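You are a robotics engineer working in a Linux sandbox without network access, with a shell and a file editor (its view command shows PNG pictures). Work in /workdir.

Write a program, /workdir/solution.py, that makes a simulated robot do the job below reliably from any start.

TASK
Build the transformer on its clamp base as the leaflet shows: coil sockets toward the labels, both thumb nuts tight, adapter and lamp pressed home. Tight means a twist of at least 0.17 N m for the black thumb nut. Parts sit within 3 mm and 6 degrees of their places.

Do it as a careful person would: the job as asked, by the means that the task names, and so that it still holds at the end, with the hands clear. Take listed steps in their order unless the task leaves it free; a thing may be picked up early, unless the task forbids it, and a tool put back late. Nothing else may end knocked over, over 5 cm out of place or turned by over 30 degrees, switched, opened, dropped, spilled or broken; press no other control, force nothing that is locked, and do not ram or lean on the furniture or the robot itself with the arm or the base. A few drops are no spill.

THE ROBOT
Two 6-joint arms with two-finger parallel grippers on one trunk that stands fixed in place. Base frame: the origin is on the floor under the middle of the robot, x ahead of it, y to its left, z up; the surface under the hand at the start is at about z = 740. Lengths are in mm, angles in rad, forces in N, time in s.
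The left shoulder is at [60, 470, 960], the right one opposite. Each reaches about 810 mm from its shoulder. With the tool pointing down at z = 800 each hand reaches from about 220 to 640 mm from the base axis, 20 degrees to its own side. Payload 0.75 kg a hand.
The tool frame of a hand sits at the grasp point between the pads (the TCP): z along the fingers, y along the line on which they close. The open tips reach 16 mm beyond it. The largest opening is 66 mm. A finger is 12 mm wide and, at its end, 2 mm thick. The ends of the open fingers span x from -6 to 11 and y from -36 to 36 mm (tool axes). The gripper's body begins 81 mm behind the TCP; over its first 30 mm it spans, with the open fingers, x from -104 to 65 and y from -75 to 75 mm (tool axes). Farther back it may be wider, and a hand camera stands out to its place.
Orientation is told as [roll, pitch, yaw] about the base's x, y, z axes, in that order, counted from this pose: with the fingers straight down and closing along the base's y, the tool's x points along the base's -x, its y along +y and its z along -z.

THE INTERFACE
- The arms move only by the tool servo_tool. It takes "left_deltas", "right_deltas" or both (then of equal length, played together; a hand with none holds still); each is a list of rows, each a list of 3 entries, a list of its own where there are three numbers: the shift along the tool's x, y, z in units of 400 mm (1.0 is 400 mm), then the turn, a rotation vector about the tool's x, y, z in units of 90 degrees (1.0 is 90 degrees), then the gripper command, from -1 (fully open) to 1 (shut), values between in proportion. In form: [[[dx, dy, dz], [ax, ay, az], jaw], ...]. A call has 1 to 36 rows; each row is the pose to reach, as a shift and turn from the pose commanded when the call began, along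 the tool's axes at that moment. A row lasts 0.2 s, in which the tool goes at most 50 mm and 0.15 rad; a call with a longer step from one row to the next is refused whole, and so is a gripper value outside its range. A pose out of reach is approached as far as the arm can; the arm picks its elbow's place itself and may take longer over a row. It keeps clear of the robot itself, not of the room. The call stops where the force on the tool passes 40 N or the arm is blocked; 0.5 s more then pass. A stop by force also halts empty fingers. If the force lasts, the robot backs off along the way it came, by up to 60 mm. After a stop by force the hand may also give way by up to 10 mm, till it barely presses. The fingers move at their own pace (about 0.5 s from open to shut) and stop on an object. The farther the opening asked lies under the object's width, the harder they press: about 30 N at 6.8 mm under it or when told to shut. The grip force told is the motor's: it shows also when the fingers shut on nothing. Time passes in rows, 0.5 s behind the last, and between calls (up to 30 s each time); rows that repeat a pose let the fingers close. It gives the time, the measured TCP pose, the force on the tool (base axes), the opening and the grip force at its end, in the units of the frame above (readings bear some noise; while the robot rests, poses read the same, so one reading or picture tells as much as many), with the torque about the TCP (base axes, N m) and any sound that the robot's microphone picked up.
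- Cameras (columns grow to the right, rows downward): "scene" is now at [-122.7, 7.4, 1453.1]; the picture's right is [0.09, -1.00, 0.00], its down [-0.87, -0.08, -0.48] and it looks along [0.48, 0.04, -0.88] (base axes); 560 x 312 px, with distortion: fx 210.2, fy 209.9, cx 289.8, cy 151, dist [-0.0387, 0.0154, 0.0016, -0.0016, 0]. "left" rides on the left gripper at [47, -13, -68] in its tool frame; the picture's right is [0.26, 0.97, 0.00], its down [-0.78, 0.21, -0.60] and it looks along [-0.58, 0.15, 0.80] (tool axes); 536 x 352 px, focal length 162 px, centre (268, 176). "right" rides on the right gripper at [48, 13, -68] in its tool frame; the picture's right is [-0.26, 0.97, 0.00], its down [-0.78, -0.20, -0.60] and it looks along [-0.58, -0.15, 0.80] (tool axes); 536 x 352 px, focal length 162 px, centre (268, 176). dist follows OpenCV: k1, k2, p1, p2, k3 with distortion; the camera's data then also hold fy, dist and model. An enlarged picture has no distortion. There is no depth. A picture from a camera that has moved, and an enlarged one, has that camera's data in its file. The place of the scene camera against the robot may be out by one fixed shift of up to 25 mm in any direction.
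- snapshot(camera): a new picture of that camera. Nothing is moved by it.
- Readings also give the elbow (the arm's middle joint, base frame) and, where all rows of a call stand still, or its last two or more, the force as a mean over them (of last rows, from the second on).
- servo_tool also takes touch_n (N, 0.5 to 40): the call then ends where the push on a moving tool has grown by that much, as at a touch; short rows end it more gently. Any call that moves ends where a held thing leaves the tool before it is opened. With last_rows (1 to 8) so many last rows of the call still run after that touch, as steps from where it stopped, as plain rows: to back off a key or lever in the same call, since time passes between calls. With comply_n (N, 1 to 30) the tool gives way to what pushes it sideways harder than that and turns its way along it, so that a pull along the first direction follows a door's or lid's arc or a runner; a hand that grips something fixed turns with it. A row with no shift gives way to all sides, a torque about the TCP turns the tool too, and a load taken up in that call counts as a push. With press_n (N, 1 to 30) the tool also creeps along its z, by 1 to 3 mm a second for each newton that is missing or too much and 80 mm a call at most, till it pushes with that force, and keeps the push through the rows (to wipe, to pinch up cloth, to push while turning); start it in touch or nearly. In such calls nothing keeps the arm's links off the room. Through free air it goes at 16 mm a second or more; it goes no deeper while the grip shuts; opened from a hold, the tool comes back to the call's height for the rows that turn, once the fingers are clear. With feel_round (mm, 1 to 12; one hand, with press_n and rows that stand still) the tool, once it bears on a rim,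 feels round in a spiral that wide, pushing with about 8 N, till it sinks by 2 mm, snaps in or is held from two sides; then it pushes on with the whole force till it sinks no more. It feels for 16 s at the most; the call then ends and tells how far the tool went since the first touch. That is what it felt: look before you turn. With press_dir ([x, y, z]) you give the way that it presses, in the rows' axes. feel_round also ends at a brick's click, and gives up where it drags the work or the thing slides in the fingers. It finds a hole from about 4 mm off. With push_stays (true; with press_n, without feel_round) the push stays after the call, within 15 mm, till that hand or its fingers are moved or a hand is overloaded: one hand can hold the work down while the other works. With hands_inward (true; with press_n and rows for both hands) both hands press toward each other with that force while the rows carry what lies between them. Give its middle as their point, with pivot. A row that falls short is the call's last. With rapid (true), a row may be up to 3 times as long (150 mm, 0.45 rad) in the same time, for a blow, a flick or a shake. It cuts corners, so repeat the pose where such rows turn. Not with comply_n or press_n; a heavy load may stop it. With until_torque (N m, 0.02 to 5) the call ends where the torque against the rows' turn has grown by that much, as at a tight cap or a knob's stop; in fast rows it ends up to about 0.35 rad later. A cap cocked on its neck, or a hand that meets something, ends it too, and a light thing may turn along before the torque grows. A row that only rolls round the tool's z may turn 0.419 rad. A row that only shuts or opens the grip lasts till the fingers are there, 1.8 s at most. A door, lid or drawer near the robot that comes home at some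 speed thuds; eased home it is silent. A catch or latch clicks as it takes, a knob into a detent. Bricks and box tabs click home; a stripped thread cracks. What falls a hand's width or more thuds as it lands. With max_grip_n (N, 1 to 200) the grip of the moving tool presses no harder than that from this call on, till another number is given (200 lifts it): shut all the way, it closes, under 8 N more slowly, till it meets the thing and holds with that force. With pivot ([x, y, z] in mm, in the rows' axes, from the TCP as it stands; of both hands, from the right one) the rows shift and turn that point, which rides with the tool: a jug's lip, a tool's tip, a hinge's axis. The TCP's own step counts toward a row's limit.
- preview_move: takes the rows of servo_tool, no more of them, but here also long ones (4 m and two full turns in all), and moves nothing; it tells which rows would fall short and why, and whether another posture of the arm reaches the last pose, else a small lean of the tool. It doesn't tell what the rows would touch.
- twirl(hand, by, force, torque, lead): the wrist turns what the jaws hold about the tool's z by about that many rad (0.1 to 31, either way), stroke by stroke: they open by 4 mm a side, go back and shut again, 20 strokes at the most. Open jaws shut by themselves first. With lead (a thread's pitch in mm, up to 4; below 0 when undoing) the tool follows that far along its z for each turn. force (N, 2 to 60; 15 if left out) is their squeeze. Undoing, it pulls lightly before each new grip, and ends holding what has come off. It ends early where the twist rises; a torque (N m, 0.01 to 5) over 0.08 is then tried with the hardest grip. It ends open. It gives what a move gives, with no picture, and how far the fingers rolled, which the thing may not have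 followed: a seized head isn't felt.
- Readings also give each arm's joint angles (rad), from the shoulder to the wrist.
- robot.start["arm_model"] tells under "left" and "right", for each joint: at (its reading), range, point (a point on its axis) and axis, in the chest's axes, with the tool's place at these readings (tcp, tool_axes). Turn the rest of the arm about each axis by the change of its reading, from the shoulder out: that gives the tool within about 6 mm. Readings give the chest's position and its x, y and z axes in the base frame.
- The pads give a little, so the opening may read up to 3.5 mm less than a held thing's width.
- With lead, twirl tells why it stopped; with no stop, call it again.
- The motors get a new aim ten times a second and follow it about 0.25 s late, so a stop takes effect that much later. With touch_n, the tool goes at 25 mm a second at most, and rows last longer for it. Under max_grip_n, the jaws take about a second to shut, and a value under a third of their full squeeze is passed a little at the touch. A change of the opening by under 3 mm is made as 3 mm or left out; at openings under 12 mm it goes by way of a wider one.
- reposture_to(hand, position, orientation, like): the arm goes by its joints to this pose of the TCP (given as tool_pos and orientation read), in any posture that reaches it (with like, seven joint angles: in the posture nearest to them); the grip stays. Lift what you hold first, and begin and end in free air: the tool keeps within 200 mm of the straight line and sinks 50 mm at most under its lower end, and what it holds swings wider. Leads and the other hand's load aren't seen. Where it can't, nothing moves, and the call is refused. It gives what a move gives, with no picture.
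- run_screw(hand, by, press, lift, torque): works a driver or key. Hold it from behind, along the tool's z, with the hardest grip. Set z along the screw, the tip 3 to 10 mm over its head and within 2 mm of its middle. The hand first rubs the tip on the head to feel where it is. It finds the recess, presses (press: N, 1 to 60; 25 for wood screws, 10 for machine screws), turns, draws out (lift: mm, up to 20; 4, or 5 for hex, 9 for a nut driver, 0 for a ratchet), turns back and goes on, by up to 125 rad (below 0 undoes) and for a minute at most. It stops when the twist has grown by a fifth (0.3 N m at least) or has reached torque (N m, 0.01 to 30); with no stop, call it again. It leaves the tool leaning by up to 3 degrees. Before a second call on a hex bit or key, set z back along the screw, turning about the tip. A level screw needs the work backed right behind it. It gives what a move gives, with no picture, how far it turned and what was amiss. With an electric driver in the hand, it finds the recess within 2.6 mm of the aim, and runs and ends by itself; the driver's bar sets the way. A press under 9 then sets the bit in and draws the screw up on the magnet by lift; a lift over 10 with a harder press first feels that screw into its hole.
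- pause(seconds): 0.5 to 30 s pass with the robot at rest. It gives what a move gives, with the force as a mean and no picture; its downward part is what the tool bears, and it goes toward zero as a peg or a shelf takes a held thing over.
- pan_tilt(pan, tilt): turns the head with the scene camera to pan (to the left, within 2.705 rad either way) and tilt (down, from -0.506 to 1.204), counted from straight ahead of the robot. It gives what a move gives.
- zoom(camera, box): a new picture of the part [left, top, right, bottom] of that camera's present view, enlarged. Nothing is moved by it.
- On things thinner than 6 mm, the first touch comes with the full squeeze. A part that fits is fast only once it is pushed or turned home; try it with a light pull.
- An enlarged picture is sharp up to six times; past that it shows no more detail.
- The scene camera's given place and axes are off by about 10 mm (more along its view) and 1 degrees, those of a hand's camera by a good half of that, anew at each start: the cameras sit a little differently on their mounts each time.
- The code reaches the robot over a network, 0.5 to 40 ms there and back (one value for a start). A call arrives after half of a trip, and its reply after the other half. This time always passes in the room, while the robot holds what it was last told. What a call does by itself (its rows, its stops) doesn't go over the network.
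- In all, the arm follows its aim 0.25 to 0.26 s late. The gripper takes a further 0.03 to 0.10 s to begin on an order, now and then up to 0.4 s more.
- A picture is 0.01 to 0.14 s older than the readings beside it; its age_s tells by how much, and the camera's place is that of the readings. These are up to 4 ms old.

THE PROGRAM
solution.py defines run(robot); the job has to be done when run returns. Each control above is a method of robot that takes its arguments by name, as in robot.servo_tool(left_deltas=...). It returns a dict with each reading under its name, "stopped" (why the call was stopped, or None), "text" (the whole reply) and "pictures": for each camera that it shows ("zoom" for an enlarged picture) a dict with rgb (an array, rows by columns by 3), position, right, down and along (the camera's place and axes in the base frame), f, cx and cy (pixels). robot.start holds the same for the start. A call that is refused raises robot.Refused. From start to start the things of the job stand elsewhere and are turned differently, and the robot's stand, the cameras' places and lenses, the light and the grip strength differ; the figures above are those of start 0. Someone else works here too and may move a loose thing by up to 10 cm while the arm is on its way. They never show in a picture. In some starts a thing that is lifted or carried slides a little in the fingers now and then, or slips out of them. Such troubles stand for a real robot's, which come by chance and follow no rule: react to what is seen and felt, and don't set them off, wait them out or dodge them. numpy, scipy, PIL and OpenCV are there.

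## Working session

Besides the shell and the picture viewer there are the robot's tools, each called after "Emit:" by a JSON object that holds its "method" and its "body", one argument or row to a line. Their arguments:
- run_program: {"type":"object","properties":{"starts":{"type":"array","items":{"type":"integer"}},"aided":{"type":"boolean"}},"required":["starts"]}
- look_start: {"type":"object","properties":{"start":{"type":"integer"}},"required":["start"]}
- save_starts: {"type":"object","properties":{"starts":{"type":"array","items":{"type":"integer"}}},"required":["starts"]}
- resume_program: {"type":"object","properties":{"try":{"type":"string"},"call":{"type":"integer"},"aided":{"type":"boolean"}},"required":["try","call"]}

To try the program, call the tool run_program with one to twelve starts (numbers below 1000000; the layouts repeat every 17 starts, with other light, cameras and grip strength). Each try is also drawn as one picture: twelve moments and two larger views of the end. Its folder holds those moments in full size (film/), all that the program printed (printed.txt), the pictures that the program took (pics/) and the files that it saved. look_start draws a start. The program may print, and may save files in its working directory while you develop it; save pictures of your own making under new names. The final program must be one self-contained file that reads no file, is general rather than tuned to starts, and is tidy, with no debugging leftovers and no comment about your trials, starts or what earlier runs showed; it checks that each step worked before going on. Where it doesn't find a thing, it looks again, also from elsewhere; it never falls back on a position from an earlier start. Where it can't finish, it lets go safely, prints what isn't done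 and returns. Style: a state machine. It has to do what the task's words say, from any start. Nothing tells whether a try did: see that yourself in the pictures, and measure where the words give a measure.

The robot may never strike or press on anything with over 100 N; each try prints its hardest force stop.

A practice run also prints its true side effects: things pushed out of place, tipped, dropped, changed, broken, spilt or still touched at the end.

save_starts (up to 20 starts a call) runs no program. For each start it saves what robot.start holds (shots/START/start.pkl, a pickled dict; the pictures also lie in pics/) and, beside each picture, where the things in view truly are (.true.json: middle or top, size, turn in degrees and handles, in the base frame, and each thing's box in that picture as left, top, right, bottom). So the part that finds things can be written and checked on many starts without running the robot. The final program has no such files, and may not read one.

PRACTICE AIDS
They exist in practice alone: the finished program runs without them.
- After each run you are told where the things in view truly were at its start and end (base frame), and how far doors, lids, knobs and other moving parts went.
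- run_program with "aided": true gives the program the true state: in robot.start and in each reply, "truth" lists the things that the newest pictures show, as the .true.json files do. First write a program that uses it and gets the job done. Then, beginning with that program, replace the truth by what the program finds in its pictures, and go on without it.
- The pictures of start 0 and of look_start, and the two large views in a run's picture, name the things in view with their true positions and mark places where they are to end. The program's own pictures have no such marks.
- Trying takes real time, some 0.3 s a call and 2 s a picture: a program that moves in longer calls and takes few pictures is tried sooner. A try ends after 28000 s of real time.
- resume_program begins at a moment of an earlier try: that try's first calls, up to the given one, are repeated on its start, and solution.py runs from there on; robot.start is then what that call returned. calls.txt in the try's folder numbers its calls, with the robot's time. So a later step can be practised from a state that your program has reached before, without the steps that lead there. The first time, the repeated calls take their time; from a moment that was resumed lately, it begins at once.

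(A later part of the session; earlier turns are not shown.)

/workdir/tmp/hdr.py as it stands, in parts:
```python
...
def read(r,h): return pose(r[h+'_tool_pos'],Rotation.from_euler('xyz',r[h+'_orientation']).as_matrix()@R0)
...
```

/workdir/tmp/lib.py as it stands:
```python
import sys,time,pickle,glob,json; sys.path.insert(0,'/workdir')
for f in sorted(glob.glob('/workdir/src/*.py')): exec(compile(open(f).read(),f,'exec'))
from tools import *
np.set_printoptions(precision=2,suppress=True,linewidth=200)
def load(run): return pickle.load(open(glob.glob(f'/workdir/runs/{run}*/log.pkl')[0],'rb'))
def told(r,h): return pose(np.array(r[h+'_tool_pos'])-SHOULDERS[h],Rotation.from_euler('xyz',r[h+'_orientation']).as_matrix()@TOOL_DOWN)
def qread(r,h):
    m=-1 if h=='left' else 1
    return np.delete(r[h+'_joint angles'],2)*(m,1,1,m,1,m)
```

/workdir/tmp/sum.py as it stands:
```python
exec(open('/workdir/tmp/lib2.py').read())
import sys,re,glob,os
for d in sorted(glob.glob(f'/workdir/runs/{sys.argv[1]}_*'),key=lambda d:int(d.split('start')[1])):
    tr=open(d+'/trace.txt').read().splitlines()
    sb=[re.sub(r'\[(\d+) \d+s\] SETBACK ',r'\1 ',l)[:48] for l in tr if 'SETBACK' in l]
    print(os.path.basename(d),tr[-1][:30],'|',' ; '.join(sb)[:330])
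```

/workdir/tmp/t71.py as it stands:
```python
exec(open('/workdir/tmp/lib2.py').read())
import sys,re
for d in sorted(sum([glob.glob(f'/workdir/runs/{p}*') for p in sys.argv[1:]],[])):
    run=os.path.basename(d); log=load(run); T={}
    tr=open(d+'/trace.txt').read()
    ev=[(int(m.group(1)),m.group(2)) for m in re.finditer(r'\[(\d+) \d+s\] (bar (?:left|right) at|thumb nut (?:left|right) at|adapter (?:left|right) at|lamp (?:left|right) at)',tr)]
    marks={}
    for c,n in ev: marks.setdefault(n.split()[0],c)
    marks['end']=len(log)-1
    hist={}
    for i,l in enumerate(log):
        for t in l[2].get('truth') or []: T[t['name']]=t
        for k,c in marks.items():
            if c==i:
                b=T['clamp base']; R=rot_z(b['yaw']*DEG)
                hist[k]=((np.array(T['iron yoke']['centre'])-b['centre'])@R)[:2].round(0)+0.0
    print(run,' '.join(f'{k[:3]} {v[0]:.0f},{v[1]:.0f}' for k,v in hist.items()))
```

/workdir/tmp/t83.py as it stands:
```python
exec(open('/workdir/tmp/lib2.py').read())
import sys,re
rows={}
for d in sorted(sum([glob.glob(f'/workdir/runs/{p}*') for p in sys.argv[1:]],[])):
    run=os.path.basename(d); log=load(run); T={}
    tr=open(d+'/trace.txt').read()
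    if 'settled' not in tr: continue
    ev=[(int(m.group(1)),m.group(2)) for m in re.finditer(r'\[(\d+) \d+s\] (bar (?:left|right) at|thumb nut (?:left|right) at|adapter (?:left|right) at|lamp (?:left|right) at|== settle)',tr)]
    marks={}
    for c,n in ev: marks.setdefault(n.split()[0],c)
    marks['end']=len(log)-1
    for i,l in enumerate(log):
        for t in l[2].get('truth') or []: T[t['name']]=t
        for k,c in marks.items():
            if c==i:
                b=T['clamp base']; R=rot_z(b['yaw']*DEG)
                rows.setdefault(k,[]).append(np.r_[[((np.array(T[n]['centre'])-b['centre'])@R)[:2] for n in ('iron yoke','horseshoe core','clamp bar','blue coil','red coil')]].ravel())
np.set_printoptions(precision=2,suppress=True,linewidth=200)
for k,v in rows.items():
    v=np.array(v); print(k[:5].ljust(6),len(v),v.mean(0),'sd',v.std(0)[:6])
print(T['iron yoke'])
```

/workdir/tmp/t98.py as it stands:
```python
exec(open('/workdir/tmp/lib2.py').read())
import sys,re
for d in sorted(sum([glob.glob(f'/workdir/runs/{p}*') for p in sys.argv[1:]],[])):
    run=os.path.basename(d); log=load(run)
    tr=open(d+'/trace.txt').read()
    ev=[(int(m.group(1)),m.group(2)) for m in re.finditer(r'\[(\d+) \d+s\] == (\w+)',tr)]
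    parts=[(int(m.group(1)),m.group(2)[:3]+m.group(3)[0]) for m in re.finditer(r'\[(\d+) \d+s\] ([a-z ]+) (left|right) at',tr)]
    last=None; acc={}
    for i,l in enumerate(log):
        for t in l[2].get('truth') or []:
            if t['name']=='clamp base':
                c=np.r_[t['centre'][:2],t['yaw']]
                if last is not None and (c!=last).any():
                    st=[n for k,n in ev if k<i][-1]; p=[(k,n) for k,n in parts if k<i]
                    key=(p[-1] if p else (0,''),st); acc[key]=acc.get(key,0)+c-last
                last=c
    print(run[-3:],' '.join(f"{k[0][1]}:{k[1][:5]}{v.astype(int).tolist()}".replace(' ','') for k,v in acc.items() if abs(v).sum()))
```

Emit:
{"method": "run_program", "body": {
  "starts": [224,231,236,239,223,220,233,226,229,232,225,241],
  "aided": true
}}

```text
start 224: the program ran to its end; ended at 855 s after 755 calls; force stops 0; side effects: none; picture: runs/066_start224/film.png
truly, at the start (base frame, mm): horseshoe core middle [613.0, -40.0, 750.0], turned -87.0 degrees; iron yoke middle [408.0, 176.0, 759.0], turned 161.0 degrees; clamp bar middle [522.0, 165.0, 764.0], turned -90.0 degrees; blue coil middle [432.0, -280.0, 771.0], turned -90.0 degrees; red coil middle [655.0, -188.0, 762.0], turned -157.0 degrees; black thumb nut middle [272.0, -159.0, 747.0], turned 11.0 degrees; black thumb nut middle [345.0, -270.0, 756.0], turned 90.0 degrees; coax adapter middle [370.0, -336.0, 757.0], turned -126.0 degrees; white lamp module middle [559.0, -206.0, 757.0], turned 77.0 degrees; clamp base middle [445.0, -30.0, 813.0], turned -90.0 degrees; transformer kit board middle [435.0, -30.0, 754.0], turned -90.0 degrees; transformer leaflet middle [752.0, 125.0, 873.0], turned -86.0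 degrees
truly, at the end (base frame, mm): horseshoe core middle [443.0, -28.0, 798.0], turned -90.0 degrees; iron yoke middle [443.0, -28.0, 843.0], turned -90.0 degrees; clamp bar middle [443.0, -28.0, 858.0], turned -90.0 degrees; blue coil middle [430.0, 7.0, 805.0], turned -91.0 degrees; red coil middle [430.0, -64.0, 805.0], turned -89.0 degrees; black thumb nut middle [443.0, 54.0, 871.0], turned -125.0 degrees; black thumb nut middle [443.0, -110.0, 871.0], turned -79.0 degrees; coax adapter middle [406.0, 8.0, 815.0], turned 89.0 degrees; white lamp module middle [406.0, -65.0, 817.0], turned 91.0 degrees; orange resistor module middle [528.0, 498.0, 767.0], turned -90.0 degrees; brown resistor module middle [529.0, 543.0, 767.0], turned -90.0 degrees; transistor module middle [529.0, 588.0, 767.0], turned -90.0 degrees; link module middle [579.0, 498.0, 767.0], turned -90.0 degrees; link module middle [580.0, 543.0, 767.0], turned -90.0 degrees; orange resistor module middle [580.0, 588.0, 767.0], turned -90.0 degrees
The transformer is built.

start 231: the program ran to its end; ended at 1017 s after 967 calls; force stops 0; side effects: none; picture: runs/066_start231/film.png
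truly, at the start (base frame, mm): horseshoe core middle [634.0, 253.0, 775.0], turned 89.0 degrees; iron yoke middle [490.0, 316.0, 759.0], turned 33.0 degrees; clamp bar middle [572.0, 315.0, 764.0], turned -90.0 degrees; blue coil middle [476.0, -127.0, 771.0], turned 2.0 degrees; red coil middle [482.0, -45.0, 771.0], turned -90.0 degrees; black thumb nut middle [365.0, -62.0, 756.0], turned 45.0 degrees; black thumb nut middle [407.0, -110.0, 756.0], turned -18.0 degrees; coax adapter middle [490.0, -188.0, 757.0], turned 165.0 degrees; white lamp module middle [633.0, -94.0, 754.0], turned -20.0 degrees; clamp base middle [495.0, 120.0, 813.0], turned -90.0 degrees; transformer kit board middle [485.0, 120.0, 754.0], turned -90.0 degrees
truly, at the end (base frame, mm): horseshoe core middle [490.0, 121.0, 798.0], turned 88.0 degrees; iron yoke middle [491.0, 121.0, 843.0], turned -91.0 degrees; clamp bar middle [490.0, 121.0, 858.0], turned -92.0 degrees; blue coil middle [479.0, 157.0, 805.0], turned -92.0 degrees; red coil middle [477.0, 87.0, 805.0], turned -92.0 degrees; black thumb nut middle [493.0, 203.0, 871.0], turned 172.0 degrees; black thumb nut middle [488.0, 39.0, 871.0], turned -85.0 degrees; coax adapter middle [454.0, 159.0, 815.0], turned 88.0 degrees; white lamp module middle [452.0, 88.0, 817.0], turned 88.0 degrees
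thumb nut: it comes down on the rim
The transformer is built.

start 236: the program ran to its end; ended at 996 s after 897 calls; force stops 0; side effects: none; picture: runs/066_start236/film.png
truly, at the start (base frame, mm): horseshoe core middle [620.0, 308.0, 750.0], turned 87.0 degrees; iron yoke middle [397.0, 285.0, 759.0], turned -73.0 degrees; clamp bar middle [522.0, 265.0, 764.0], turned -90.0 degrees; blue coil middle [411.0, -174.0, 771.0], turned -98.0 degrees; red coil middle [362.0, -91.0, 771.0], turned -82.0 degrees; black thumb nut middle [302.0, 156.0, 756.0], turned 57.0 degrees; black thumb nut middle [332.0, -260.0, 747.0], turned 123.0 degrees; coax adapter middle [431.0, -250.0, 754.0], turned -14.0 degrees; white lamp module middle [600.0, -170.0, 748.0], turned -3.0 degrees; clamp base middle [445.0, 70.0, 813.0], turned -90.0 degrees; transformer kit board middle [435.0, 70.0, 754.0], turned -90.0 degrees; blue cloth middle [764.0, -225.0, 763.0], its own corners [[787.0, -183.0, 741.0], [835.0, -295.0, 746.0], [657.0, -260.0, 741.0], [706.0, -100.0, 747.0]], 20% lying open; transformer leaflet middle [752.0, 136.0, 873.0], turned -97.0 degrees
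truly, at the end (base frame, mm): horseshoe core middle [445.0, 71.0, 798.0], turned 91.0 degrees; iron yoke middle [446.0, 71.0, 843.0], turned -89.0 degrees; clamp bar middle [445.0, 70.0, 858.0], turned 90.0 degrees; blue coil middle [432.0, 107.0, 805.0], turned -90.0 degrees; red coil middle [433.0, 36.0, 805.0], turned -89.0 degrees; black thumb nut middle [445.0, 153.0, 871.0], turned -102.0 degrees; black thumb nut middle [446.0, -11.0, 871.0], turned -158.0 degrees; coax adapter middle [408.0, 107.0, 815.0], turned 90.0 degrees; white lamp module middle [409.0, 35.0, 817.0], turned 91.0 degrees; orange resistor module middle [528.0, 598.0, 767.0], turned -90.0 degrees; brown resistor module middle [528.0, 643.0, 767.0], turned -90.0 degrees; link module middle [579.0, 598.0, 767.0], turned -90.0 degrees; transistor module middle [528.0, 688.0, 767.0], turned -90.0 degrees; link module middle [579.0, 643.0, 767.0], turned -90.0 degrees
The transformer is built.

start 239: the program ran to its end; ended at 904 s after 844 calls; force stops 0; side effects: none; picture: runs/066_start239/film.png
truly, at the start (base frame, mm): horseshoe core middle [308.0, -2.0, 775.0], turned 85.0 degrees; iron yoke middle [640.0, 185.0, 750.0], turned -91.0 degrees; clamp bar middle [572.0, 215.0, 764.0], turned -90.0 degrees; blue coil middle [482.0, -230.0, 771.0], turned -90.0 degrees; red coil middle [355.0, -307.0, 769.0], turned -31.0 degrees; black thumb nut middle [488.0, -173.0, 756.0], turned -48.0 degrees; black thumb nut middle [395.0, -220.0, 756.0], turned 90.0 degrees; coax adapter middle [446.0, -328.0, 748.0], turned 158.0 degrees; white lamp module middle [644.0, -246.0, 748.0], turned -44.0 degrees; clamp base middle [495.0, 20.0, 813.0], turned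 -90.0 degrees; transformer kit board middle [485.0, 20.0, 754.0], turned -90.0 degrees
truly, at the end (base frame, mm): horseshoe core middle [494.0, 21.0, 798.0], turned 90.0 degrees; iron yoke middle [494.0, 20.0, 843.0], turned -90.0 degrees; clamp bar middle [494.0, 21.0, 858.0], turned -90.0 degrees; blue coil middle [481.0, 56.0, 805.0], turned -90.0 degrees; red coil middle [482.0, -14.0, 805.0], turned -90.0 degrees; black thumb nut middle [494.0, 103.0, 871.0], turned -103.0 degrees; black thumb nut middle [493.0, -61.0, 871.0], turned 179.0 degrees; coax adapter middle [457.0, 56.0, 815.0], turned 90.0 degrees; white lamp module middle [458.0, -14.0, 817.0], turned 90.0 degrees; orange resistor module middle [578.0, 548.0, 767.0], turned -90.0 degrees; brown resistor module middle [579.0, 593.0, 767.0], turned -90.0 degrees; transistor module middle [579.0, 638.0, 767.0], turned -90.0 degrees
The transformer is built.

start 223: the program ran to its end; ended at 1119 s after 1068 calls; force stops 0; side effects: none; picture: runs/066_start223/film.png
truly, at the start (base frame, mm): horseshoe core middle [500.0, 215.0, 784.0], turned -90.0 degrees; iron yoke middle [323.0, 224.0, 750.0], turned -76.0 degrees; clamp bar middle [572.0, 215.0, 764.0], turned -90.0 degrees; blue coil middle [469.0, -227.0, 771.0], turned 137.0 degrees; red coil middle [635.0, -190.0, 768.0], turned 180.0 degrees; black thumb nut middle [353.0, -153.0, 756.0], turned 128.0 degrees; black thumb nut middle [384.0, -262.0, 756.0], turned -160.0 degrees; coax adapter middle [575.0, -241.0, 779.0], turned -90.0 degrees; white lamp module middle [648.0, -281.0, 748.0], turned -111.0 degrees; clamp base middle [495.0, 20.0, 813.0], turned -90.0 degrees; transformer kit board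 middle [485.0, 20.0, 754.0], turned -90.0 degrees
truly, at the end (base frame, mm): horseshoe core middle [495.0, 21.0, 798.0], turned -90.0 degrees; iron yoke middle [495.0, 20.0, 843.0], turned 89.0 degrees; clamp bar middle [495.0, 21.0, 858.0], turned 90.0 degrees; blue coil middle [482.0, 55.0, 805.0], turned -90.0 degrees; red coil middle [482.0, -15.0, 805.0], turned -89.0 degrees; black thumb nut middle [495.0, 103.0, 871.0], turned -163.0 degrees; black thumb nut middle [495.0, -61.0, 871.0], turned -32.0 degrees; coax adapter middle [457.0, 55.0, 815.0], turned -90.0 degrees; white lamp module middle [458.0, -15.0, 817.0], turned 91.0 degrees; orange resistor module middle [578.0, 548.0, 767.0], turned -90.0 degrees; brown resistor module middle [578.0, 593.0, 767.0], turned -90.0 degrees; transistor module middle [578.0, 638.0, 767.0], turned -90.0 degrees
blue coil: the left arm was stopped: stopped in row 6 (left hand): the held thing left the tool; the commanded pose is now the measured one
blue coil: the left arm was stopped: stopped in row 6 (left hand): the held thing left the tool; the commanded pose is now the measured one
bar: it does not go down
bar: it has slid in the fingers
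bar: it has slid in the fingers
The transformer is built.

start 220: the program ran to its end; ended at 888 s after 796 calls; force stops 0; side effects: none; picture: runs/066_start220/film.png
truly, at the start (base frame, mm): horseshoe core middle [524.0, 212.0, 784.0], turned 106.0 degrees; iron yoke middle [397.0, 241.0, 759.0], turned -172.0 degrees; clamp bar middle [572.0, 215.0, 764.0], turned -90.0 degrees; blue coil middle [448.0, -209.0, 771.0], turned -33.0 degrees; red coil middle [636.0, -239.0, 769.0], turned 127.0 degrees; black thumb nut middle [313.0, -326.0, 747.0], turned -161.0 degrees; black thumb nut middle [382.0, -238.0, 756.0], turned -93.0 degrees; coax adapter middle [552.0, -302.0, 754.0], turned 40.0 degrees; white lamp module middle [616.0, -316.0, 748.0], turned 75.0 degrees; clamp base middle [495.0, 20.0, 813.0], turned -90.0 degrees; transformer kit board middle [485.0, 20.0, 754.0], turned -90.0 degrees
truly, at the end (base frame, mm): horseshoe core middle [493.0, 22.0, 798.0], turned 91.0 degrees; iron yoke middle [494.0, 21.0, 843.0], turned -89.0 degrees; clamp bar middle [493.0, 22.0, 858.0], turned -89.0 degrees; blue coil middle [480.0, 56.0, 805.0], turned -89.0 degrees; red coil middle [481.0, -14.0, 805.0], turned -88.0 degrees; black thumb nut middle [494.0, -60.0, 871.0], turned 47.0 degrees; black thumb nut middle [492.0, 104.0, 871.0], turned 139.0 degrees; coax adapter middle [455.0, 55.0, 815.0], turned 91.0 degrees; white lamp module middle [457.0, -15.0, 817.0], turned 92.0 degrees; orange resistor module middle [578.0, 548.0, 767.0], turned -90.0 degrees; brown resistor module middle [578.0, 593.0, 767.0], turned -90.0 degrees; transistor module middle [578.0, 638.0, 767.0], turned -90.0 degrees
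The transformer is built.

start 233: the program ran to its end; ended at 905 s after 818 calls; force stops 0; side effects: none; picture: runs/066_start233/film.png
truly, at the start (base frame, mm): horseshoe core middle [471.0, 265.0, 784.0], turned -94.0 degrees; iron yoke middle [375.0, 265.0, 759.0], turned -90.0 degrees; clamp bar middle [522.0, 265.0, 764.0], turned -90.0 degrees; blue coil middle [433.0, -180.0, 771.0], turned -90.0 degrees; red coil middle [474.0, -95.0, 771.0], turned -91.0 degrees; black thumb nut middle [632.0, -120.0, 747.0], turned -166.0 degrees; black thumb nut middle [345.0, -170.0, 756.0], turned 90.0 degrees; coax adapter middle [382.0, -263.0, 748.0], turned -110.0 degrees; white lamp module middle [592.0, -173.0, 748.0], turned 177.0 degrees; clamp base middle [445.0, 70.0, 813.0], turned -90.0 degrees; transformer kit board middle [435.0, 70.0, 754.0], turned -90.0 degrees; transformer leaflet middle [721.0, 128.0, 873.0], turned -93.0 degrees
truly, at the end (base frame, mm): horseshoe core middle [444.0, 71.0, 798.0], turned -90.0 degrees; iron yoke middle [443.0, 71.0, 843.0], turned -89.0 degrees; clamp bar middle [443.0, 70.0, 858.0], turned -90.0 degrees; blue coil middle [431.0, 106.0, 805.0], turned -91.0 degrees; red coil middle [431.0, 36.0, 805.0], turned -90.0 degrees; black thumb nut middle [444.0, 152.0, 871.0], turned 157.0 degrees; black thumb nut middle [444.0, -12.0, 871.0], turned -89.0 degrees; coax adapter middle [407.0, 107.0, 815.0], turned 89.0 degrees; white lamp module middle [407.0, 37.0, 817.0], turned 90.0 degrees; orange resistor module middle [528.0, 598.0, 767.0], turned -90.0 degrees; brown resistor module middle [529.0, 643.0, 767.0], turned -90.0 degrees; link module middle [579.0, 598.0,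 767.0], turned -90.0 degrees; transistor module middle [529.0, 688.0, 767.0], turned -90.0 degrees
adapter: it is not where it was
The transformer is built.

start 226: the program ran to its end; ended at 863 s after 766 calls; force stops 0; side effects: none; picture: runs/066_start226/film.png
truly, at the start (base frame, mm): horseshoe core middle [400.0, 315.0, 784.0], turned -90.0 degrees; iron yoke middle [275.0, 347.0, 759.0], turned 105.0 degrees; clamp bar middle [472.0, 315.0, 764.0], turned -90.0 degrees; blue coil middle [382.0, -130.0, 771.0], turned -90.0 degrees; red coil middle [382.0, -45.0, 771.0], turned -90.0 degrees; black thumb nut middle [504.0, -50.0, 756.0], turned 75.0 degrees; black thumb nut middle [295.0, -120.0, 756.0], turned 90.0 degrees; coax adapter middle [398.0, -233.0, 748.0], turned 82.0 degrees; white lamp module middle [450.0, -51.0, 757.0], turned -47.0 degrees; clamp base middle [395.0, 120.0, 813.0], turned -90.0 degrees; transformer kit board middle [385.0, 120.0, 754.0], turned -90.0 degrees; transformer leaflet middle [659.0, 282.0, 873.0], turned -84.0 degrees
truly, at the end (base frame, mm): horseshoe core middle [388.0, 120.0, 798.0], turned -93.0 degrees; iron yoke middle [388.0, 120.0, 843.0], turned 87.0 degrees; clamp bar middle [388.0, 121.0, 858.0], turned -93.0 degrees; blue coil middle [378.0, 157.0, 805.0], turned -94.0 degrees; red coil middle [374.0, 85.0, 805.0], turned -93.0 degrees; black thumb nut middle [393.0, 203.0, 871.0], turned 51.0 degrees; black thumb nut middle [384.0, 39.0, 871.0], turned -103.0 degrees; coax adapter middle [354.0, 159.0, 815.0], turned 86.0 degrees; white lamp module middle [350.0, 86.0, 817.0], turned 87.0 degrees; orange resistor module middle [478.0, 648.0, 767.0], turned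 -90.0 degrees; brown resistor module middle [479.0, 693.0, 767.0], turned -90.0 degrees; link module middle [529.0, 648.0, 767.0], turned -90.0 degrees; link module middle [530.0, 693.0, 767.0], turned -90.0 degrees; transistor module middle [479.0, 738.0, 767.0], turned -90.0 degrees; transistor module middle [580.0, 648.0, 767.0], turned -90.0 degrees
The transformer is built.

start 229: the program ran to its end; ended at 1086 s after 975 calls; force stops 0; side effects: none; picture: runs/066_start229/film.png
truly, at the start (base frame, mm): horseshoe core middle [452.0, 256.0, 784.0], turned 8.0 degrees; iron yoke middle [301.0, 202.0, 759.0], turned -106.0 degrees; clamp bar middle [522.0, 265.0, 764.0], turned -90.0 degrees; blue coil middle [412.0, -173.0, 771.0], turned 105.0 degrees; red coil middle [432.0, -95.0, 771.0], turned -90.0 degrees; black thumb nut middle [567.0, -92.0, 756.0], turned -164.0 degrees; black thumb nut middle [345.0, -170.0, 756.0], turned 90.0 degrees; coax adapter middle [461.0, -276.0, 748.0], turned -95.0 degrees; white lamp module middle [578.0, 51.0, 755.0], turned 2.0 degrees; clamp base middle [445.0, 70.0, 813.0], turned -90.0 degrees; transformer kit board middle [435.0, 70.0, 754.0], turned -90.0 degrees
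truly, at the end (base frame, mm): horseshoe core middle [442.0, 73.0, 798.0], turned 91.0 degrees; iron yoke middle [442.0, 72.0, 843.0], turned 91.0 degrees; clamp bar middle [442.0, 72.0, 858.0], turned 92.0 degrees; blue coil middle [429.0, 108.0, 805.0], turned -89.0 degrees; red coil middle [430.0, 38.0, 805.0], turned -89.0 degrees; black thumb nut middle [440.0, 155.0, 871.0], turned -103.0 degrees; black thumb nut middle [444.0, -9.0, 871.0], turned -108.0 degrees; coax adapter middle [404.0, 108.0, 815.0], turned 91.0 degrees; white lamp module middle [406.0, 38.0, 817.0], turned 91.0 degrees; orange resistor module middle [528.0, 598.0, 767.0], turned -90.0 degrees; brown resistor module middle [529.0, 643.0, 767.0], turned -90.0 degrees; link module middle [579.0, 598.0, 767.0], turned -90.0 degrees; transistor module middle [529.0, 688.0, 767.0], turned -90.0 degrees; link module middle [580.0, 643.0, 767.0], turned -90.0 degrees
The transformer is built.

start 232: the program ran to its end; ended at 907 s after 820 calls; force stops 0; side effects: none; picture: runs/066_start232/film.png
truly, at the start (base frame, mm): horseshoe core middle [566.0, 278.0, 784.0], turned 85.0 degrees; iron yoke middle [303.0, 257.0, 759.0], turned 114.0 degrees; clamp bar middle [522.0, 265.0, 764.0], turned -90.0 degrees; blue coil middle [433.0, -180.0, 771.0], turned -90.0 degrees; red coil middle [592.0, -210.0, 767.0], turned -9.0 degrees; black thumb nut middle [301.0, -154.0, 756.0], turned 17.0 degrees; black thumb nut middle [345.0, -170.0, 756.0], turned 90.0 degrees; coax adapter middle [503.0, -276.0, 748.0], turned -116.0 degrees; white lamp module middle [568.0, 136.0, 757.0], turned -77.0 degrees; clamp base middle [445.0, 70.0, 813.0], turned -90.0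 degrees; transformer kit board middle [435.0, 70.0, 754.0], turned -90.0 degrees; transformer leaflet middle [723.0, 115.0, 873.0], turned -90.0 degrees; orange resistor module middle [528.0, 598.0, 767.0], turned -90.0 degrees
truly, at the end (base frame, mm): horseshoe core middle [443.0, 70.0, 798.0], turned 90.0 degrees; iron yoke middle [443.0, 69.0, 843.0], turned -90.0 degrees; clamp bar middle [443.0, 71.0, 858.0], turned 90.0 degrees; blue coil middle [430.0, 106.0, 805.0], turned -90.0 degrees; red coil middle [431.0, 34.0, 805.0], turned -89.0 degrees; black thumb nut middle [444.0, -12.0, 871.0], turned 104.0 degrees; black thumb nut middle [443.0, 152.0, 871.0], turned 30.0 degrees; coax adapter middle [406.0, 106.0, 815.0], turned 90.0 degrees; white lamp module middle [407.0, 34.0, 817.0], turned 91.0 degrees; orange resistor module middle [528.0, 598.0, 767.0], turned -90.0 degrees; brown resistor module middle [529.0, 643.0, 767.0], turned -90.0 degrees; link module middle [579.0, 598.0, 767.0], turned -90.0 degrees; transistor module middle [529.0, 688.0, 767.0], turned -90.0 degrees; link module middle [580.0, 643.0, 767.0], turned -90.0 degrees
The transformer is built.

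start 225: the program ran to its end; ended at 1130 s after 1041 calls; force stops 0; side effects: none; picture: runs/066_start225/film.png
truly, at the start (base frame, mm): horseshoe core middle [617.0, 148.0, 750.0], turned 93.0 degrees; iron yoke middle [412.0, 285.0, 759.0], turned -108.0 degrees; clamp bar middle [522.0, 265.0, 764.0], turned -90.0 degrees; blue coil middle [432.0, -180.0, 771.0], turned -90.0 degrees; red coil middle [432.0, -95.0, 771.0], turned -90.0 degrees; black thumb nut middle [636.0, -120.0, 747.0], turned -30.0 degrees; black thumb nut middle [345.0, -170.0, 756.0], turned 90.0 degrees; coax adapter middle [461.0, -257.0, 753.0], turned -151.0 degrees; white lamp module middle [608.0, -199.0, 748.0], turned 150.0 degrees; clamp base middle [445.0, 70.0, 813.0], turned -90.0 degrees; transformer kit board middle [435.0, 70.0, 754.0], turned -90.0 degrees; transformer leaflet middle [763.0, 154.0, 873.0], turned -86.0 degrees
truly, at the end (base frame, mm): horseshoe core middle [443.0, 71.0, 798.0], turned 91.0 degrees; iron yoke middle [445.0, 71.0, 843.0], turned -89.0 degrees; clamp bar middle [444.0, 71.0, 858.0], turned 91.0 degrees; blue coil middle [430.0, 106.0, 805.0], turned -90.0 degrees; red coil middle [432.0, 35.0, 805.0], turned -89.0 degrees; black thumb nut middle [442.0, 153.0, 871.0], turned -36.0 degrees; black thumb nut middle [445.0, -11.0, 871.0], turned -101.0 degrees; coax adapter middle [406.0, 107.0, 815.0], turned 90.0 degrees; white lamp module middle [407.0, 34.0, 817.0], turned 91.0 degrees; orange resistor module middle [528.0, 598.0, 767.0], turned -90.0 degrees; brown resistor module middle [529.0, 643.0, 767.0], turned -90.0 degrees; link module middle [579.0, 598.0, 767.0], turned -90.0 degrees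; transistor module middle [529.0, 688.0, 767.0], turned -90.0 degrees; link module middle [580.0, 643.0, 767.0], turned -90.0 degrees
core: the left arm was stopped: stopped in row 4 (left hand): the held thing left the tool; the commanded pose is now the measured one
lamp: it does not go down
The transformer is built.

start 241: the program ran to its end; ended at 1101 s after 1038 calls; force stops 0; side effects: none; picture: runs/066_start241/film.png
truly, at the start (base frame, mm): horseshoe core middle [613.0, -40.0, 750.0], turned -87.0 degrees; iron yoke middle [408.0, 176.0, 759.0], turned 161.0 degrees; clamp bar middle [522.0, 165.0, 764.0], turned -90.0 degrees; blue coil middle [433.0, -280.0, 771.0], turned -90.0 degrees; red coil middle [655.0, -188.0, 762.0], turned -157.0 degrees; black thumb nut middle [272.0, -159.0, 747.0], turned 11.0 degrees; black thumb nut middle [345.0, -270.0, 756.0], turned 90.0 degrees; coax adapter middle [370.0, -336.0, 757.0], turned -126.0 degrees; white lamp module middle [559.0, -206.0, 757.0], turned 77.0 degrees; clamp base middle [445.0, -30.0, 813.0], turned -90.0 degrees; transformer kit board middle [435.0, -30.0, 754.0], turned -90.0 degrees
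truly, at the end (base frame, mm): horseshoe core middle [442.0, -28.0, 798.0], turned -90.0 degrees; iron yoke middle [444.0, -28.0, 843.0], turned -90.0 degrees; clamp bar middle [442.0, -28.0, 858.0], turned -89.0 degrees; blue coil middle [429.0, 6.0, 805.0], turned -90.0 degrees; red coil middle [430.0, -64.0, 805.0], turned -89.0 degrees; black thumb nut middle [442.0, 54.0, 871.0], turned -155.0 degrees; black thumb nut middle [443.0, -110.0, 871.0], turned -137.0 degrees; coax adapter middle [405.0, 6.0, 815.0], turned 90.0 degrees; white lamp module middle [406.0, -65.0, 817.0], turned 91.0 degrees; orange resistor module middle [528.0, 498.0, 767.0], turned -90.0 degrees; brown resistor module middle [528.0, 543.0, 767.0], turned -90.0 degrees; transistor module middle [528.0, 588.0, 767.0], turned -90.0 degrees; link module middle [579.0, 498.0, 767.0], turned -90.0 degrees; link module middle [579.0, 543.0, 767.0], turned -90.0 degrees; orange resistor module middle [579.0, 588.0, 767.0], turned -90.0 degrees
thumb nut: it comes down on the rim
thumb nut: it comes down on the rim
The transformer is built.
```

```bash
cd /workdir; python tmp/t83.py 066 | sed -n '1p;6p'; python tmp/t71.py 066 | awk '{printf "%s ", $NF}'; echo; python tmp/t98.py 066; python tmp/sum.py 066 | cut -c1-170
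```

```text
bar    12 [   0.5    -0.      0.      0.   -195.     77.    -35.08  -12.33   35.    -12.25] sd [0.5  0.58 0.   0.   0.   0.  ]
end    12 [  0.42   0.33  -0.    -0.16   0.08  -0.17 -35.18 -12.75  35.42 -12.58] sd [0.64 0.85 0.41 0.37 0.49 0.37]
1,1 1,0 0,0 0,1 1,0 1,0 0,1 1,-1 -1,-1 0,1 1,0 0,2 
220 thur:run_d[-1,2,1] thur:tight[-1,0,0]
223 thur:inser[1,1,0] thur:run_d[-1,0,0] thur:tight[0,1,0] thur:tight[0,-1,0]
224 thur:run_d[-1,2,0] thur:run_d[-1,0,0]
225 thul:run_d[-2,2,1] thur:run_d[0,-1,0] thur:tight[1,0,0] lamr:inser[0,1,0] lamr:press[0,-1,0]
226 thul:run_d[-1,1,0] thur:inser[0,0,1] thur:run_d[-6,0,-4]
229 thul:run_d[-3,2,1] thul:tight[0,1,0] thur:inser[0,0,1] thur:run_d[0,0,-1] thur:tight[0,0,1]
231 thul:run_d[-1,1,0] thul:tight[0,0,1] thur:run_d[-3,-1,-2] thur:tight[-1,1,-1]
232 thul:run_d[-1,1,0] thur:run_d[0,-1,0]
233 thur:tight[-1,1,0] thur:relea[1,0,0] thur:run_d[-1,-1,0]
236 thul:run_d[0,1,0] thul:tight[-1,0,0] thur:tight[2,0,1] adal:relea[-1,0,0] lamr:inser[1,0,0] lamr:press[-1,0,0]
239 thur:run_d[-1,1,0] thur:run_d[-1,0,0] lamr:settl[1,0,0]
241 thur:run_d[-2,2,1] thur:run_d[0,0,-1] adar:press[-1,0,0]
066_start220 [796 888s] == report (2031) | 
066_start223 [1068 1119s] == report (2512) | 160 blue coil the left arm was stopped: stopped  ; 188 blue coil the left arm was stopped: stopped  ; 387 bar it does not go 
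066_start224 [755 855s] == report (1995) | 
066_start225 [1041 1130s] == report (2462) | 62 core the left arm was stopped: stopped in row ; 981 lamp it does not go down
066_start226 [766 863s] == report (1884) | 
066_start229 [975 1086s] == report (2423) | 
066_start231 [967 1018s] == report (2352) | 383 thumb nut it comes down on the rim
066_start232 [820 907s] == report (2124) | 
066_start233 [818 905s] == report (2077) | 644 adapter it is not where it was
066_start236 [897 996s] == report (2282) | 
066_start239 [844 904s] == report (2046) | 
066_start241 [1038 1101s] == report (2613) | 428 thumb nut it comes down on the rim ; 510 thumb nut it comes down on the rim
```

```bash
cd /workdir && cat > tmp/t99.py <<'E'
exec(open('/workdir/tmp/lib2.py').read())
import sys,re
run=sys.argv[1]; log=load(run); a,b=int(sys.argv[2]),int(sys.argv[3]); side=sys.argv[4]
for i,l in enumerate(log):
    if not a<=i<=b: continue
    r=l[2]; T={}
    for t in r.get('truth') or []: T.setdefault(t['name'],[]).append(t)
    s=''
    if 'clamp base' in T: s=f"base {T['clamp base'][0]['centre'][:2]} {T['clamp base'][0]['yaw']} nuts {[t['centre'] for t in T.get('black thumb nut',[])]}"
    if l[0]=='servo_tool':
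        print(i,'servo',len(l[1].get(side+'_deltas',[])),r[side+'_tool_pos'],'F',r[side+'_ft_force'],'w',r[side+'_gripper_width'],'q6',r[side+'_joint angles'][6],s)
    elif s and l[0]!='zoom': print(i,l[0],s)
E
grep -n "== run_down\|== tighten" runs/066_start226/trace.txt; grep -n "stroke\|gripped" runs/066_start226/trace.txt | tail -22 | cut -c1-120
```

```text
672:[317 341s] == run_down (746)
825:[404 450s] == tighten (978)
990:[474 517s] == run_down (1141)
1210:[573 636s] == tighten (1388)
824:[401 446s]   stroke twist 0.04 22.8 h 0.2 T[0. 0. 0.] y-41 t0
833:[407 452s]   gripped -0.6 23.2
849:[427 468s]   gripped -0.3 23.9
1024:[486 534s]   gripped -0.5 24.3
1025:[488 537s]   stroke twist -0.01 24.3 h 5.0 T[0. 1. 6.] y153 t0
1034:[493 544s]   gripped -1.3 24.3
1035:[495 547s]   stroke twist -0.01 24.3 h 4.3 T[0. 0. 4.] y-75 t0
1060:[504 556s]   gripped 0.0 24.3
1061:[506 559s]   stroke twist 0.03 24.3 h 3.5 T[ 0. -1.  4.] y55 t0
1086:[515 569s]   gripped -0.6 24.3
1087:[517 572s]   stroke twist 0.06 24.3 h 2.9 T[ 0. -1.  4.] y186 t0
1112:[526 581s]   gripped -0.2 23.9
1113:[528 584s]   stroke twist 0.05 22.8 h 2.1 T[ 0. -1.  2.] y-50 t0
1138:[537 593s]   gripped 1.6 22.8
1139:[539 596s]   stroke twist 0.03 22.8 h 1.5 T[ 0. -1.  2.] y82 t0
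1164:[548 605s]   gripped -0.2 22.8
1165:[550 608s]   stroke twist 0.01 22.8 h 0.8 T[0. 1. 2.] y218 t0
1190:[559 618s]   gripped 0.0 22.8
1191:[561 621s]   stroke twist 0.02 22.8 h 0.2 T[ 0. -0.  2.] y-8 t0
1208:[568 629s]   gripped -1.8 22.8
1209:[570 632s]   stroke twist 0.08 22.8 h -0.5 T[0. 0. 0.] y128 t0
1243:[582 642s]   gripped -1.2 23.2
```

```bash
cd /workdir && python tmp/t99.py 066_start226 484 552 right | cut -c1-170; grep -n "def upright_pose" -A14 src/*.py
```

```text
484 servo 0 [299.7, -467.3, 1079.7] F [6.1, 0.3, 2.0] w 30.4 q6 -0.077 base [394.0, 121.0] -89.0 nuts [[393.0, 203.0, 871.0], [395.0, 39.0, 877.0]]
486 servo 0 [299.5, -467.4, 1079.7] F [5.6, 1.5, 0.8] w 30.4 q6 -0.077 base [394.0, 121.0] -89.0 nuts [[393.0, 203.0, 871.0], [395.0, 39.0, 877.0]]
487 servo 0 [299.3, -467.4, 1079.7] F [4.3, 0.0, 0.4] w 30.4 q6 -0.077 base [394.0, 121.0] -90.0 nuts [[393.0, 203.0, 871.0], [395.0, 39.0, 876.0]]
488 servo 0 [299.2, -467.1, 1080.1] F [5.0, 0.2, 0.8] w 30.4 q6 -0.077 base [394.0, 121.0] -90.0 nuts [[393.0, 203.0, 871.0], [395.0, 39.0, 876.0]]
489 servo 0 [299.1, -467.1, 1080.1] F [4.8, -0.4, -0.4] w 30.4 q6 -0.077 base [394.0, 121.0] -90.0 nuts [[393.0, 203.0, 871.0], [395.0, 39.0, 876.0]]
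490 servo 0 [299.0, -467.2, 1080.1] F [4.8, 0.8, 1.3] w 30.4 q6 -0.077 base [394.0, 121.0] -90.0 nuts [[393.0, 203.0, 871.0], [395.0, 39.0, 876.0]]
491 servo 0 [299.0, -467.2, 1080.2] F [4.2, 1.0, 0.4] w 30.4 q6 -0.077 base [394.0, 121.0] -90.0 nuts [[393.0, 203.0, 871.0], [395.0, 39.0, 876.0]]
493 servo 0 [298.8, -467.2, 1080.3] F [3.9, 0.3, 0.1] w 30.4 q6 -0.077 base [394.0, 121.0] -90.0 nuts [[393.0, 203.0, 871.0], [395.0, 39.0, 876.0]]
494 servo 0 [298.7, -467.2, 1080.3] F [3.1, -0.3, 0.3] w 30.4 q6 -0.077 base [394.0, 121.0] -90.0 nuts [[393.0, 203.0, 871.0], [394.0, 39.0, 876.0]]
495 servo 0 [298.7, -467.3, 1080.4] F [3.2, 0.8, -0.4] w 30.4 q6 -0.077 base [394.0, 121.0] -90.0 nuts [[393.0, 203.0, 871.0], [394.0, 39.0, 875.0]]
496 servo 0 [298.5, -467.5, 1080.1] F [3.0, 0.4, -0.1] w 30.4 q6 -0.077 base [394.0, 121.0] -90.0 nuts [[393.0, 203.0, 871.0], [394.0, 39.0, 875.0]]
497 servo 0 [298.5, -467.5, 1080.2] F [3.6, 0.8, -0.1] w 30.4 q6 -0.077 base [394.0, 121.0] -90.0 nuts [[393.0, 203.0, 871.0], [394.0, 39.0, 875.0]]
498 servo 0 [298.4, -467.5, 1080.2] F [3.2, 0.2, 0.1] w 30.4 q6 -0.077 base [394.0, 121.0] -90.0 nuts [[393.0, 203.0, 871.0], [394.0, 39.0, 875.0]]
500 servo 0 [298.4, -467.5, 1080.3] F [3.8, 0.0, -0.1] w 30.4 q6 -0.077 base [394.0, 121.0] -90.0 nuts [[393.0, 203.0, 871.0], [394.0, 39.0, 875.0]]
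502 servo 0 [298.4, -467.5, 1080.4] F [1.6, 0.6, -1.3] w 30.4 q6 -0.077 base [394.0, 121.0] -90.0 nuts [[393.0, 203.0, 871.0], [394.0, 39.0, 875.0]]
504 servo 0 [298.4, -467.5, 1080.5] F [0.9, -0.6, -0.7] w 30.4 q6 -0.077 base [394.0, 121.0] -90.0 nuts [[393.0, 203.0, 871.0], [394.0, 39.0, 875.0]]
505 servo 0 [298.4, -467.5, 1080.6] F [0.9, 0.3, -0.9] w 30.4 q6 -0.077 base [393.0, 121.0] -90.0 nuts [[393.0, 203.0, 871.0], [392.0, 39.0, 875.0]]
506 servo 0 [298.4, -467.2, 1080.8] F [0.7, 0.4, 0.1] w 30.4 q6 -0.077 base [393.0, 121.0] -90.0 nuts [[393.0, 203.0, 871.0], [392.0, 39.0, 875.0]]
507 servo 0 [298.4, -467.2, 1080.8] F [1.4, 0.4, -0.7] w 30.4 q6 -0.077 base [393.0, 121.0] -90.0 nuts [[393.0, 203.0, 871.0], [392.0, 39.0, 875.0]]
508 servo 0 [298.4, -467.2, 1080.9] F [1.8, -0.7, 0.5] w 30.4 q6 -0.077 base [393.0, 121.0] -90.0 nuts [[393.0, 203.0, 871.0], [392.0, 39.0, 875.0]]
509 servo 0 [298.4, -467.2, 1081.0] F [1.9, 0.3, 0.1] w 30.4 q6 -0.077 base [393.0, 121.0] -90.0 nuts [[393.0, 203.0, 871.0], [392.0, 39.0, 875.0]]
511 servo 0 [298.4, -467.2, 1081.0] F [1.3, -0.1, -0.5] w 30.4 q6 -0.077 base [393.0, 121.0] -90.0 nuts [[393.0, 203.0, 871.0], [392.0, 39.0, 875.0]]
513 servo 0 [298.4, -467.2, 1081.1] F [1.2, 0.3, -0.1] w 30.4 q6 -0.077 base [393.0, 121.0] -90.0 nuts [[393.0, 203.0, 871.0], [392.0, 39.0, 875.0]]
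515 servo 0 [298.3, -467.2, 1081.2] F [1.9, -0.1, 0.1] w 30.4 q6 -0.077 base [393.0, 121.0] -90.0 nuts [[393.0, 203.0, 871.0], [392.0, 39.0, 875.0]]
516 servo 0 [298.3, -467.2, 1081.2] F [1.5, 0.7, 0.3] w 30.4 q6 -0.077 base [393.0, 121.0] -90.0 nuts [[393.0, 203.0, 871.0], [392.0, 39.0, 874.0]]
517 servo 0 [298.3, -467.2, 1081.2] F [1.2, -0.4, 0.1] w 30.4 q6 -0.077 base [393.0, 121.0] -90.0 nuts [[393.0, 203.0, 871.0], [392.0, 39.0, 874.0]]
518 servo 0 [298.3, -467.2, 1081.3] F [1.3, 0.8, -0.2] w 30.4 q6 -0.077 base [393.0, 121.0] -90.0 nuts [[393.0, 203.0, 871.0], [392.0, 39.0, 874.0]]
519 servo 0 [298.3, -467.2, 1081.3] F [0.5, 0.1, -0.7] w 30.4 q6 -0.077 base [393.0, 121.0] -90.0 nuts [[393.0, 203.0, 871.0], [392.0, 39.0, 874.0]]
520 servo 0 [298.3, -467.2, 1081.3] F [1.3, 1.6, 0.4] w 30.4 q6 -0.077 base [393.0, 121.0] -90.0 nuts [[393.0, 203.0, 871.0], [392.0, 39.0, 874.0]]
522 servo 0 [298.4, -467.3, 1081.5] F [1.3, -0.1, 0.8] w 30.4 q6 -0.077 base [393.0, 121.0] -90.0 nuts [[393.0, 203.0, 871.0], [392.0, 39.0, 874.0]]
524 servo 0 [298.4, -467.3, 1081.5] F [1.4, -0.2, -0.3] w 30.4 q6 -0.077 base [393.0, 121.0] -90.0 nuts [[393.0, 203.0, 871.0], [392.0, 39.0, 874.0]]
526 servo 0 [298.3, -467.3, 1081.5] F [0.8, -1.1, -0.7] w 30.4 q6 -0.077 base [393.0, 121.0] -90.0 nuts [[393.0, 203.0, 871.0], [392.0, 39.0, 874.0]]
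527 servo 0 [298.3, -467.3, 1081.6] F [1.4, 0.7, 0.2] w 30.4 q6 -0.077 base [393.0, 121.0] -90.0 nuts [[393.0, 203.0, 871.0], [392.0, 39.0, 874.0]]
528 servo 0 [298.3, -467.3, 1081.6] F [0.3, 0.4, 0.3] w 30.4 q6 -0.079 base [393.0, 121.0] -90.0 nuts [[393.0, 203.0, 871.0], [392.0, 39.0, 873.0]]
529 servo 0 [298.3, -467.3, 1081.6] F [1.0, -0.2, -0.2] w 30.4 q6 -0.079 base [393.0, 121.0] -90.0 nuts [[393.0, 203.0, 871.0], [392.0, 39.0, 873.0]]
530 servo 0 [298.3, -467.3, 1081.6] F [1.0, -0.4, -0.7] w 30.4 q6 -0.079 base [393.0, 121.0] -90.0 nuts [[393.0, 203.0, 871.0], [392.0, 39.0, 873.0]]
531 servo 0 [298.3, -467.3, 1081.7] F [0.5, -0.6, 0.4] w 30.4 q6 -0.079 base [393.0, 121.0] -90.0 nuts [[393.0, 203.0, 871.0], [392.0, 39.0, 873.0]]
533 servo 0 [298.3, -467.3, 1081.7] F [0.7, 0.0, 0.1] w 30.4 q6 -0.079 base [393.0, 121.0] -90.0 nuts [[393.0, 203.0, 871.0], [392.0, 39.0, 873.0]]
535 servo 0 [298.3, -467.3, 1081.7] F [1.4, 0.4, -0.4] w 30.4 q6 -0.079 base [393.0, 121.0] -90.0 nuts [[393.0, 203.0, 871.0], [392.0, 39.0, 873.0]]
537 servo 0 [298.3, -467.3, 1081.7] F [1.5, 0.1, 0.1] w 30.4 q6 -0.079 base [393.0, 121.0] -90.0 nuts [[393.0, 203.0, 871.0], [392.0, 39.0, 873.0]]
538 servo 0 [298.2, -467.3, 1081.8] F [1.7, 0.3, -0.5] w 30.4 q6 -0.079 base [391.0, 121.0] -91.0 nuts [[393.0, 203.0, 871.0], [389.0, 39.0, 873.0]]
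539 servo 0 [298.2, -467.4, 1081.8] F [1.7, 0.2, -0.3] w 30.4 q6 -0.079 base [391.0, 121.0] -91.0 nuts [[393.0, 203.0, 871.0], [389.0, 39.0, 873.0]]
540 servo 0 [298.2, -467.3, 1081.8] F [0.9, 0.5, 0.0] w 30.4 q6 -0.079 base [391.0, 121.0] -91.0 nuts [[393.0, 203.0, 871.0], [389.0, 39.0, 873.0]]
541 servo 0 [298.2, -467.3, 1081.8] F [1.6, 0.3, 0.2] w 30.4 q6 -0.079 base [391.0, 121.0] -91.0 nuts [[393.0, 203.0, 871.0], [389.0, 39.0, 873.0]]
542 servo 0 [298.2, -467.3, 1081.8] F [0.9, -0.6, -0.3] w 30.4 q6 -0.079 base [391.0, 121.0] -91.0 nuts [[393.0, 203.0, 871.0], [389.0, 39.0, 873.0]]
544 servo 0 [298.2, -467.3, 1081.8] F [0.5, 0.4, -0.4] w 30.4 q6 -0.079 base [391.0, 121.0] -91.0 nuts [[393.0, 203.0, 871.0], [389.0, 39.0, 873.0]]
546 servo 0 [298.2, -467.3, 1081.8] F [0.3, 0.5, -0.2] w 30.4 q6 -0.079 base [391.0, 121.0] -91.0 nuts [[393.0, 203.0, 871.0], [389.0, 39.0, 873.0]]
548 servo 0 [298.2, -467.3, 1081.9] F [0.8, -1.1, -1.2] w 30.4 q6 -0.079 base [391.0, 121.0] -91.0 nuts [[393.0, 203.0, 871.0], [389.0, 39.0, 873.0]]
549 servo 0 [298.2, -467.4, 1081.9] F [0.8, -0.4, 0.7] w 30.4 q6 -0.079 base [390.0, 121.0] -92.0 nuts [[393.0, 203.0, 871.0], [388.0, 39.0, 872.0]]
550 servo 0 [298.2, -467.3, 1081.9] F [0.5, -0.1, -0.1] w 30.4 q6 -0.079 base [390.0, 121.0] -92.0 nuts [[393.0, 203.0, 871.0], [388.0, 39.0, 872.0]]
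551 servo 0 [298.2, -467.4, 1081.9] F [0.8, 0.7, 0.2] w 30.4 q6 -0.079 base [390.0, 121.0] -92.0 nuts [[393.0, 203.0, 871.0], [388.0, 39.0, 872.0]]
552 servo 0 [298.2, -467.4, 1081.9] F [1.1, 0.0, 0.2] w 30.4 q6 -0.079 base [390.0, 121.0] -92.0 nuts [[393.0, 203.0, 871.0], [388.0, 39.0, 872.0]]
src/f_plan.py:423:def upright_pose(arm, centre):
src/f_plan.py-424-    """The hand with its fingertips just past a point, as upright as the reach allows, and not rolled."""
src/f_plan.py-425-    out = unit((centre - arm.root.place[:3, 3]) * (1, 1, 0))
src/f_plan.py-426-    leans, y = np.arange(0, 30, 0.25) * DEG, np.cross(UP, out)
src/f_plan.py-427-    axes = np.outer(np.sin(leans), out) - np.outer(np.cos(leans), UP)
src/f_plan.py-428-    poses = np.array([pose(centre - 15.4 * z, np.c_[np.cross(y, z), y, z]) for z in axes])
src/f_plan.py-429-    return poses[np.argmin((leans / (15 * DEG)) ** 2 + 4 * ramp(arm.posture_for(poses)[:, 2], 0.85, 0.3) ** 2)]
```

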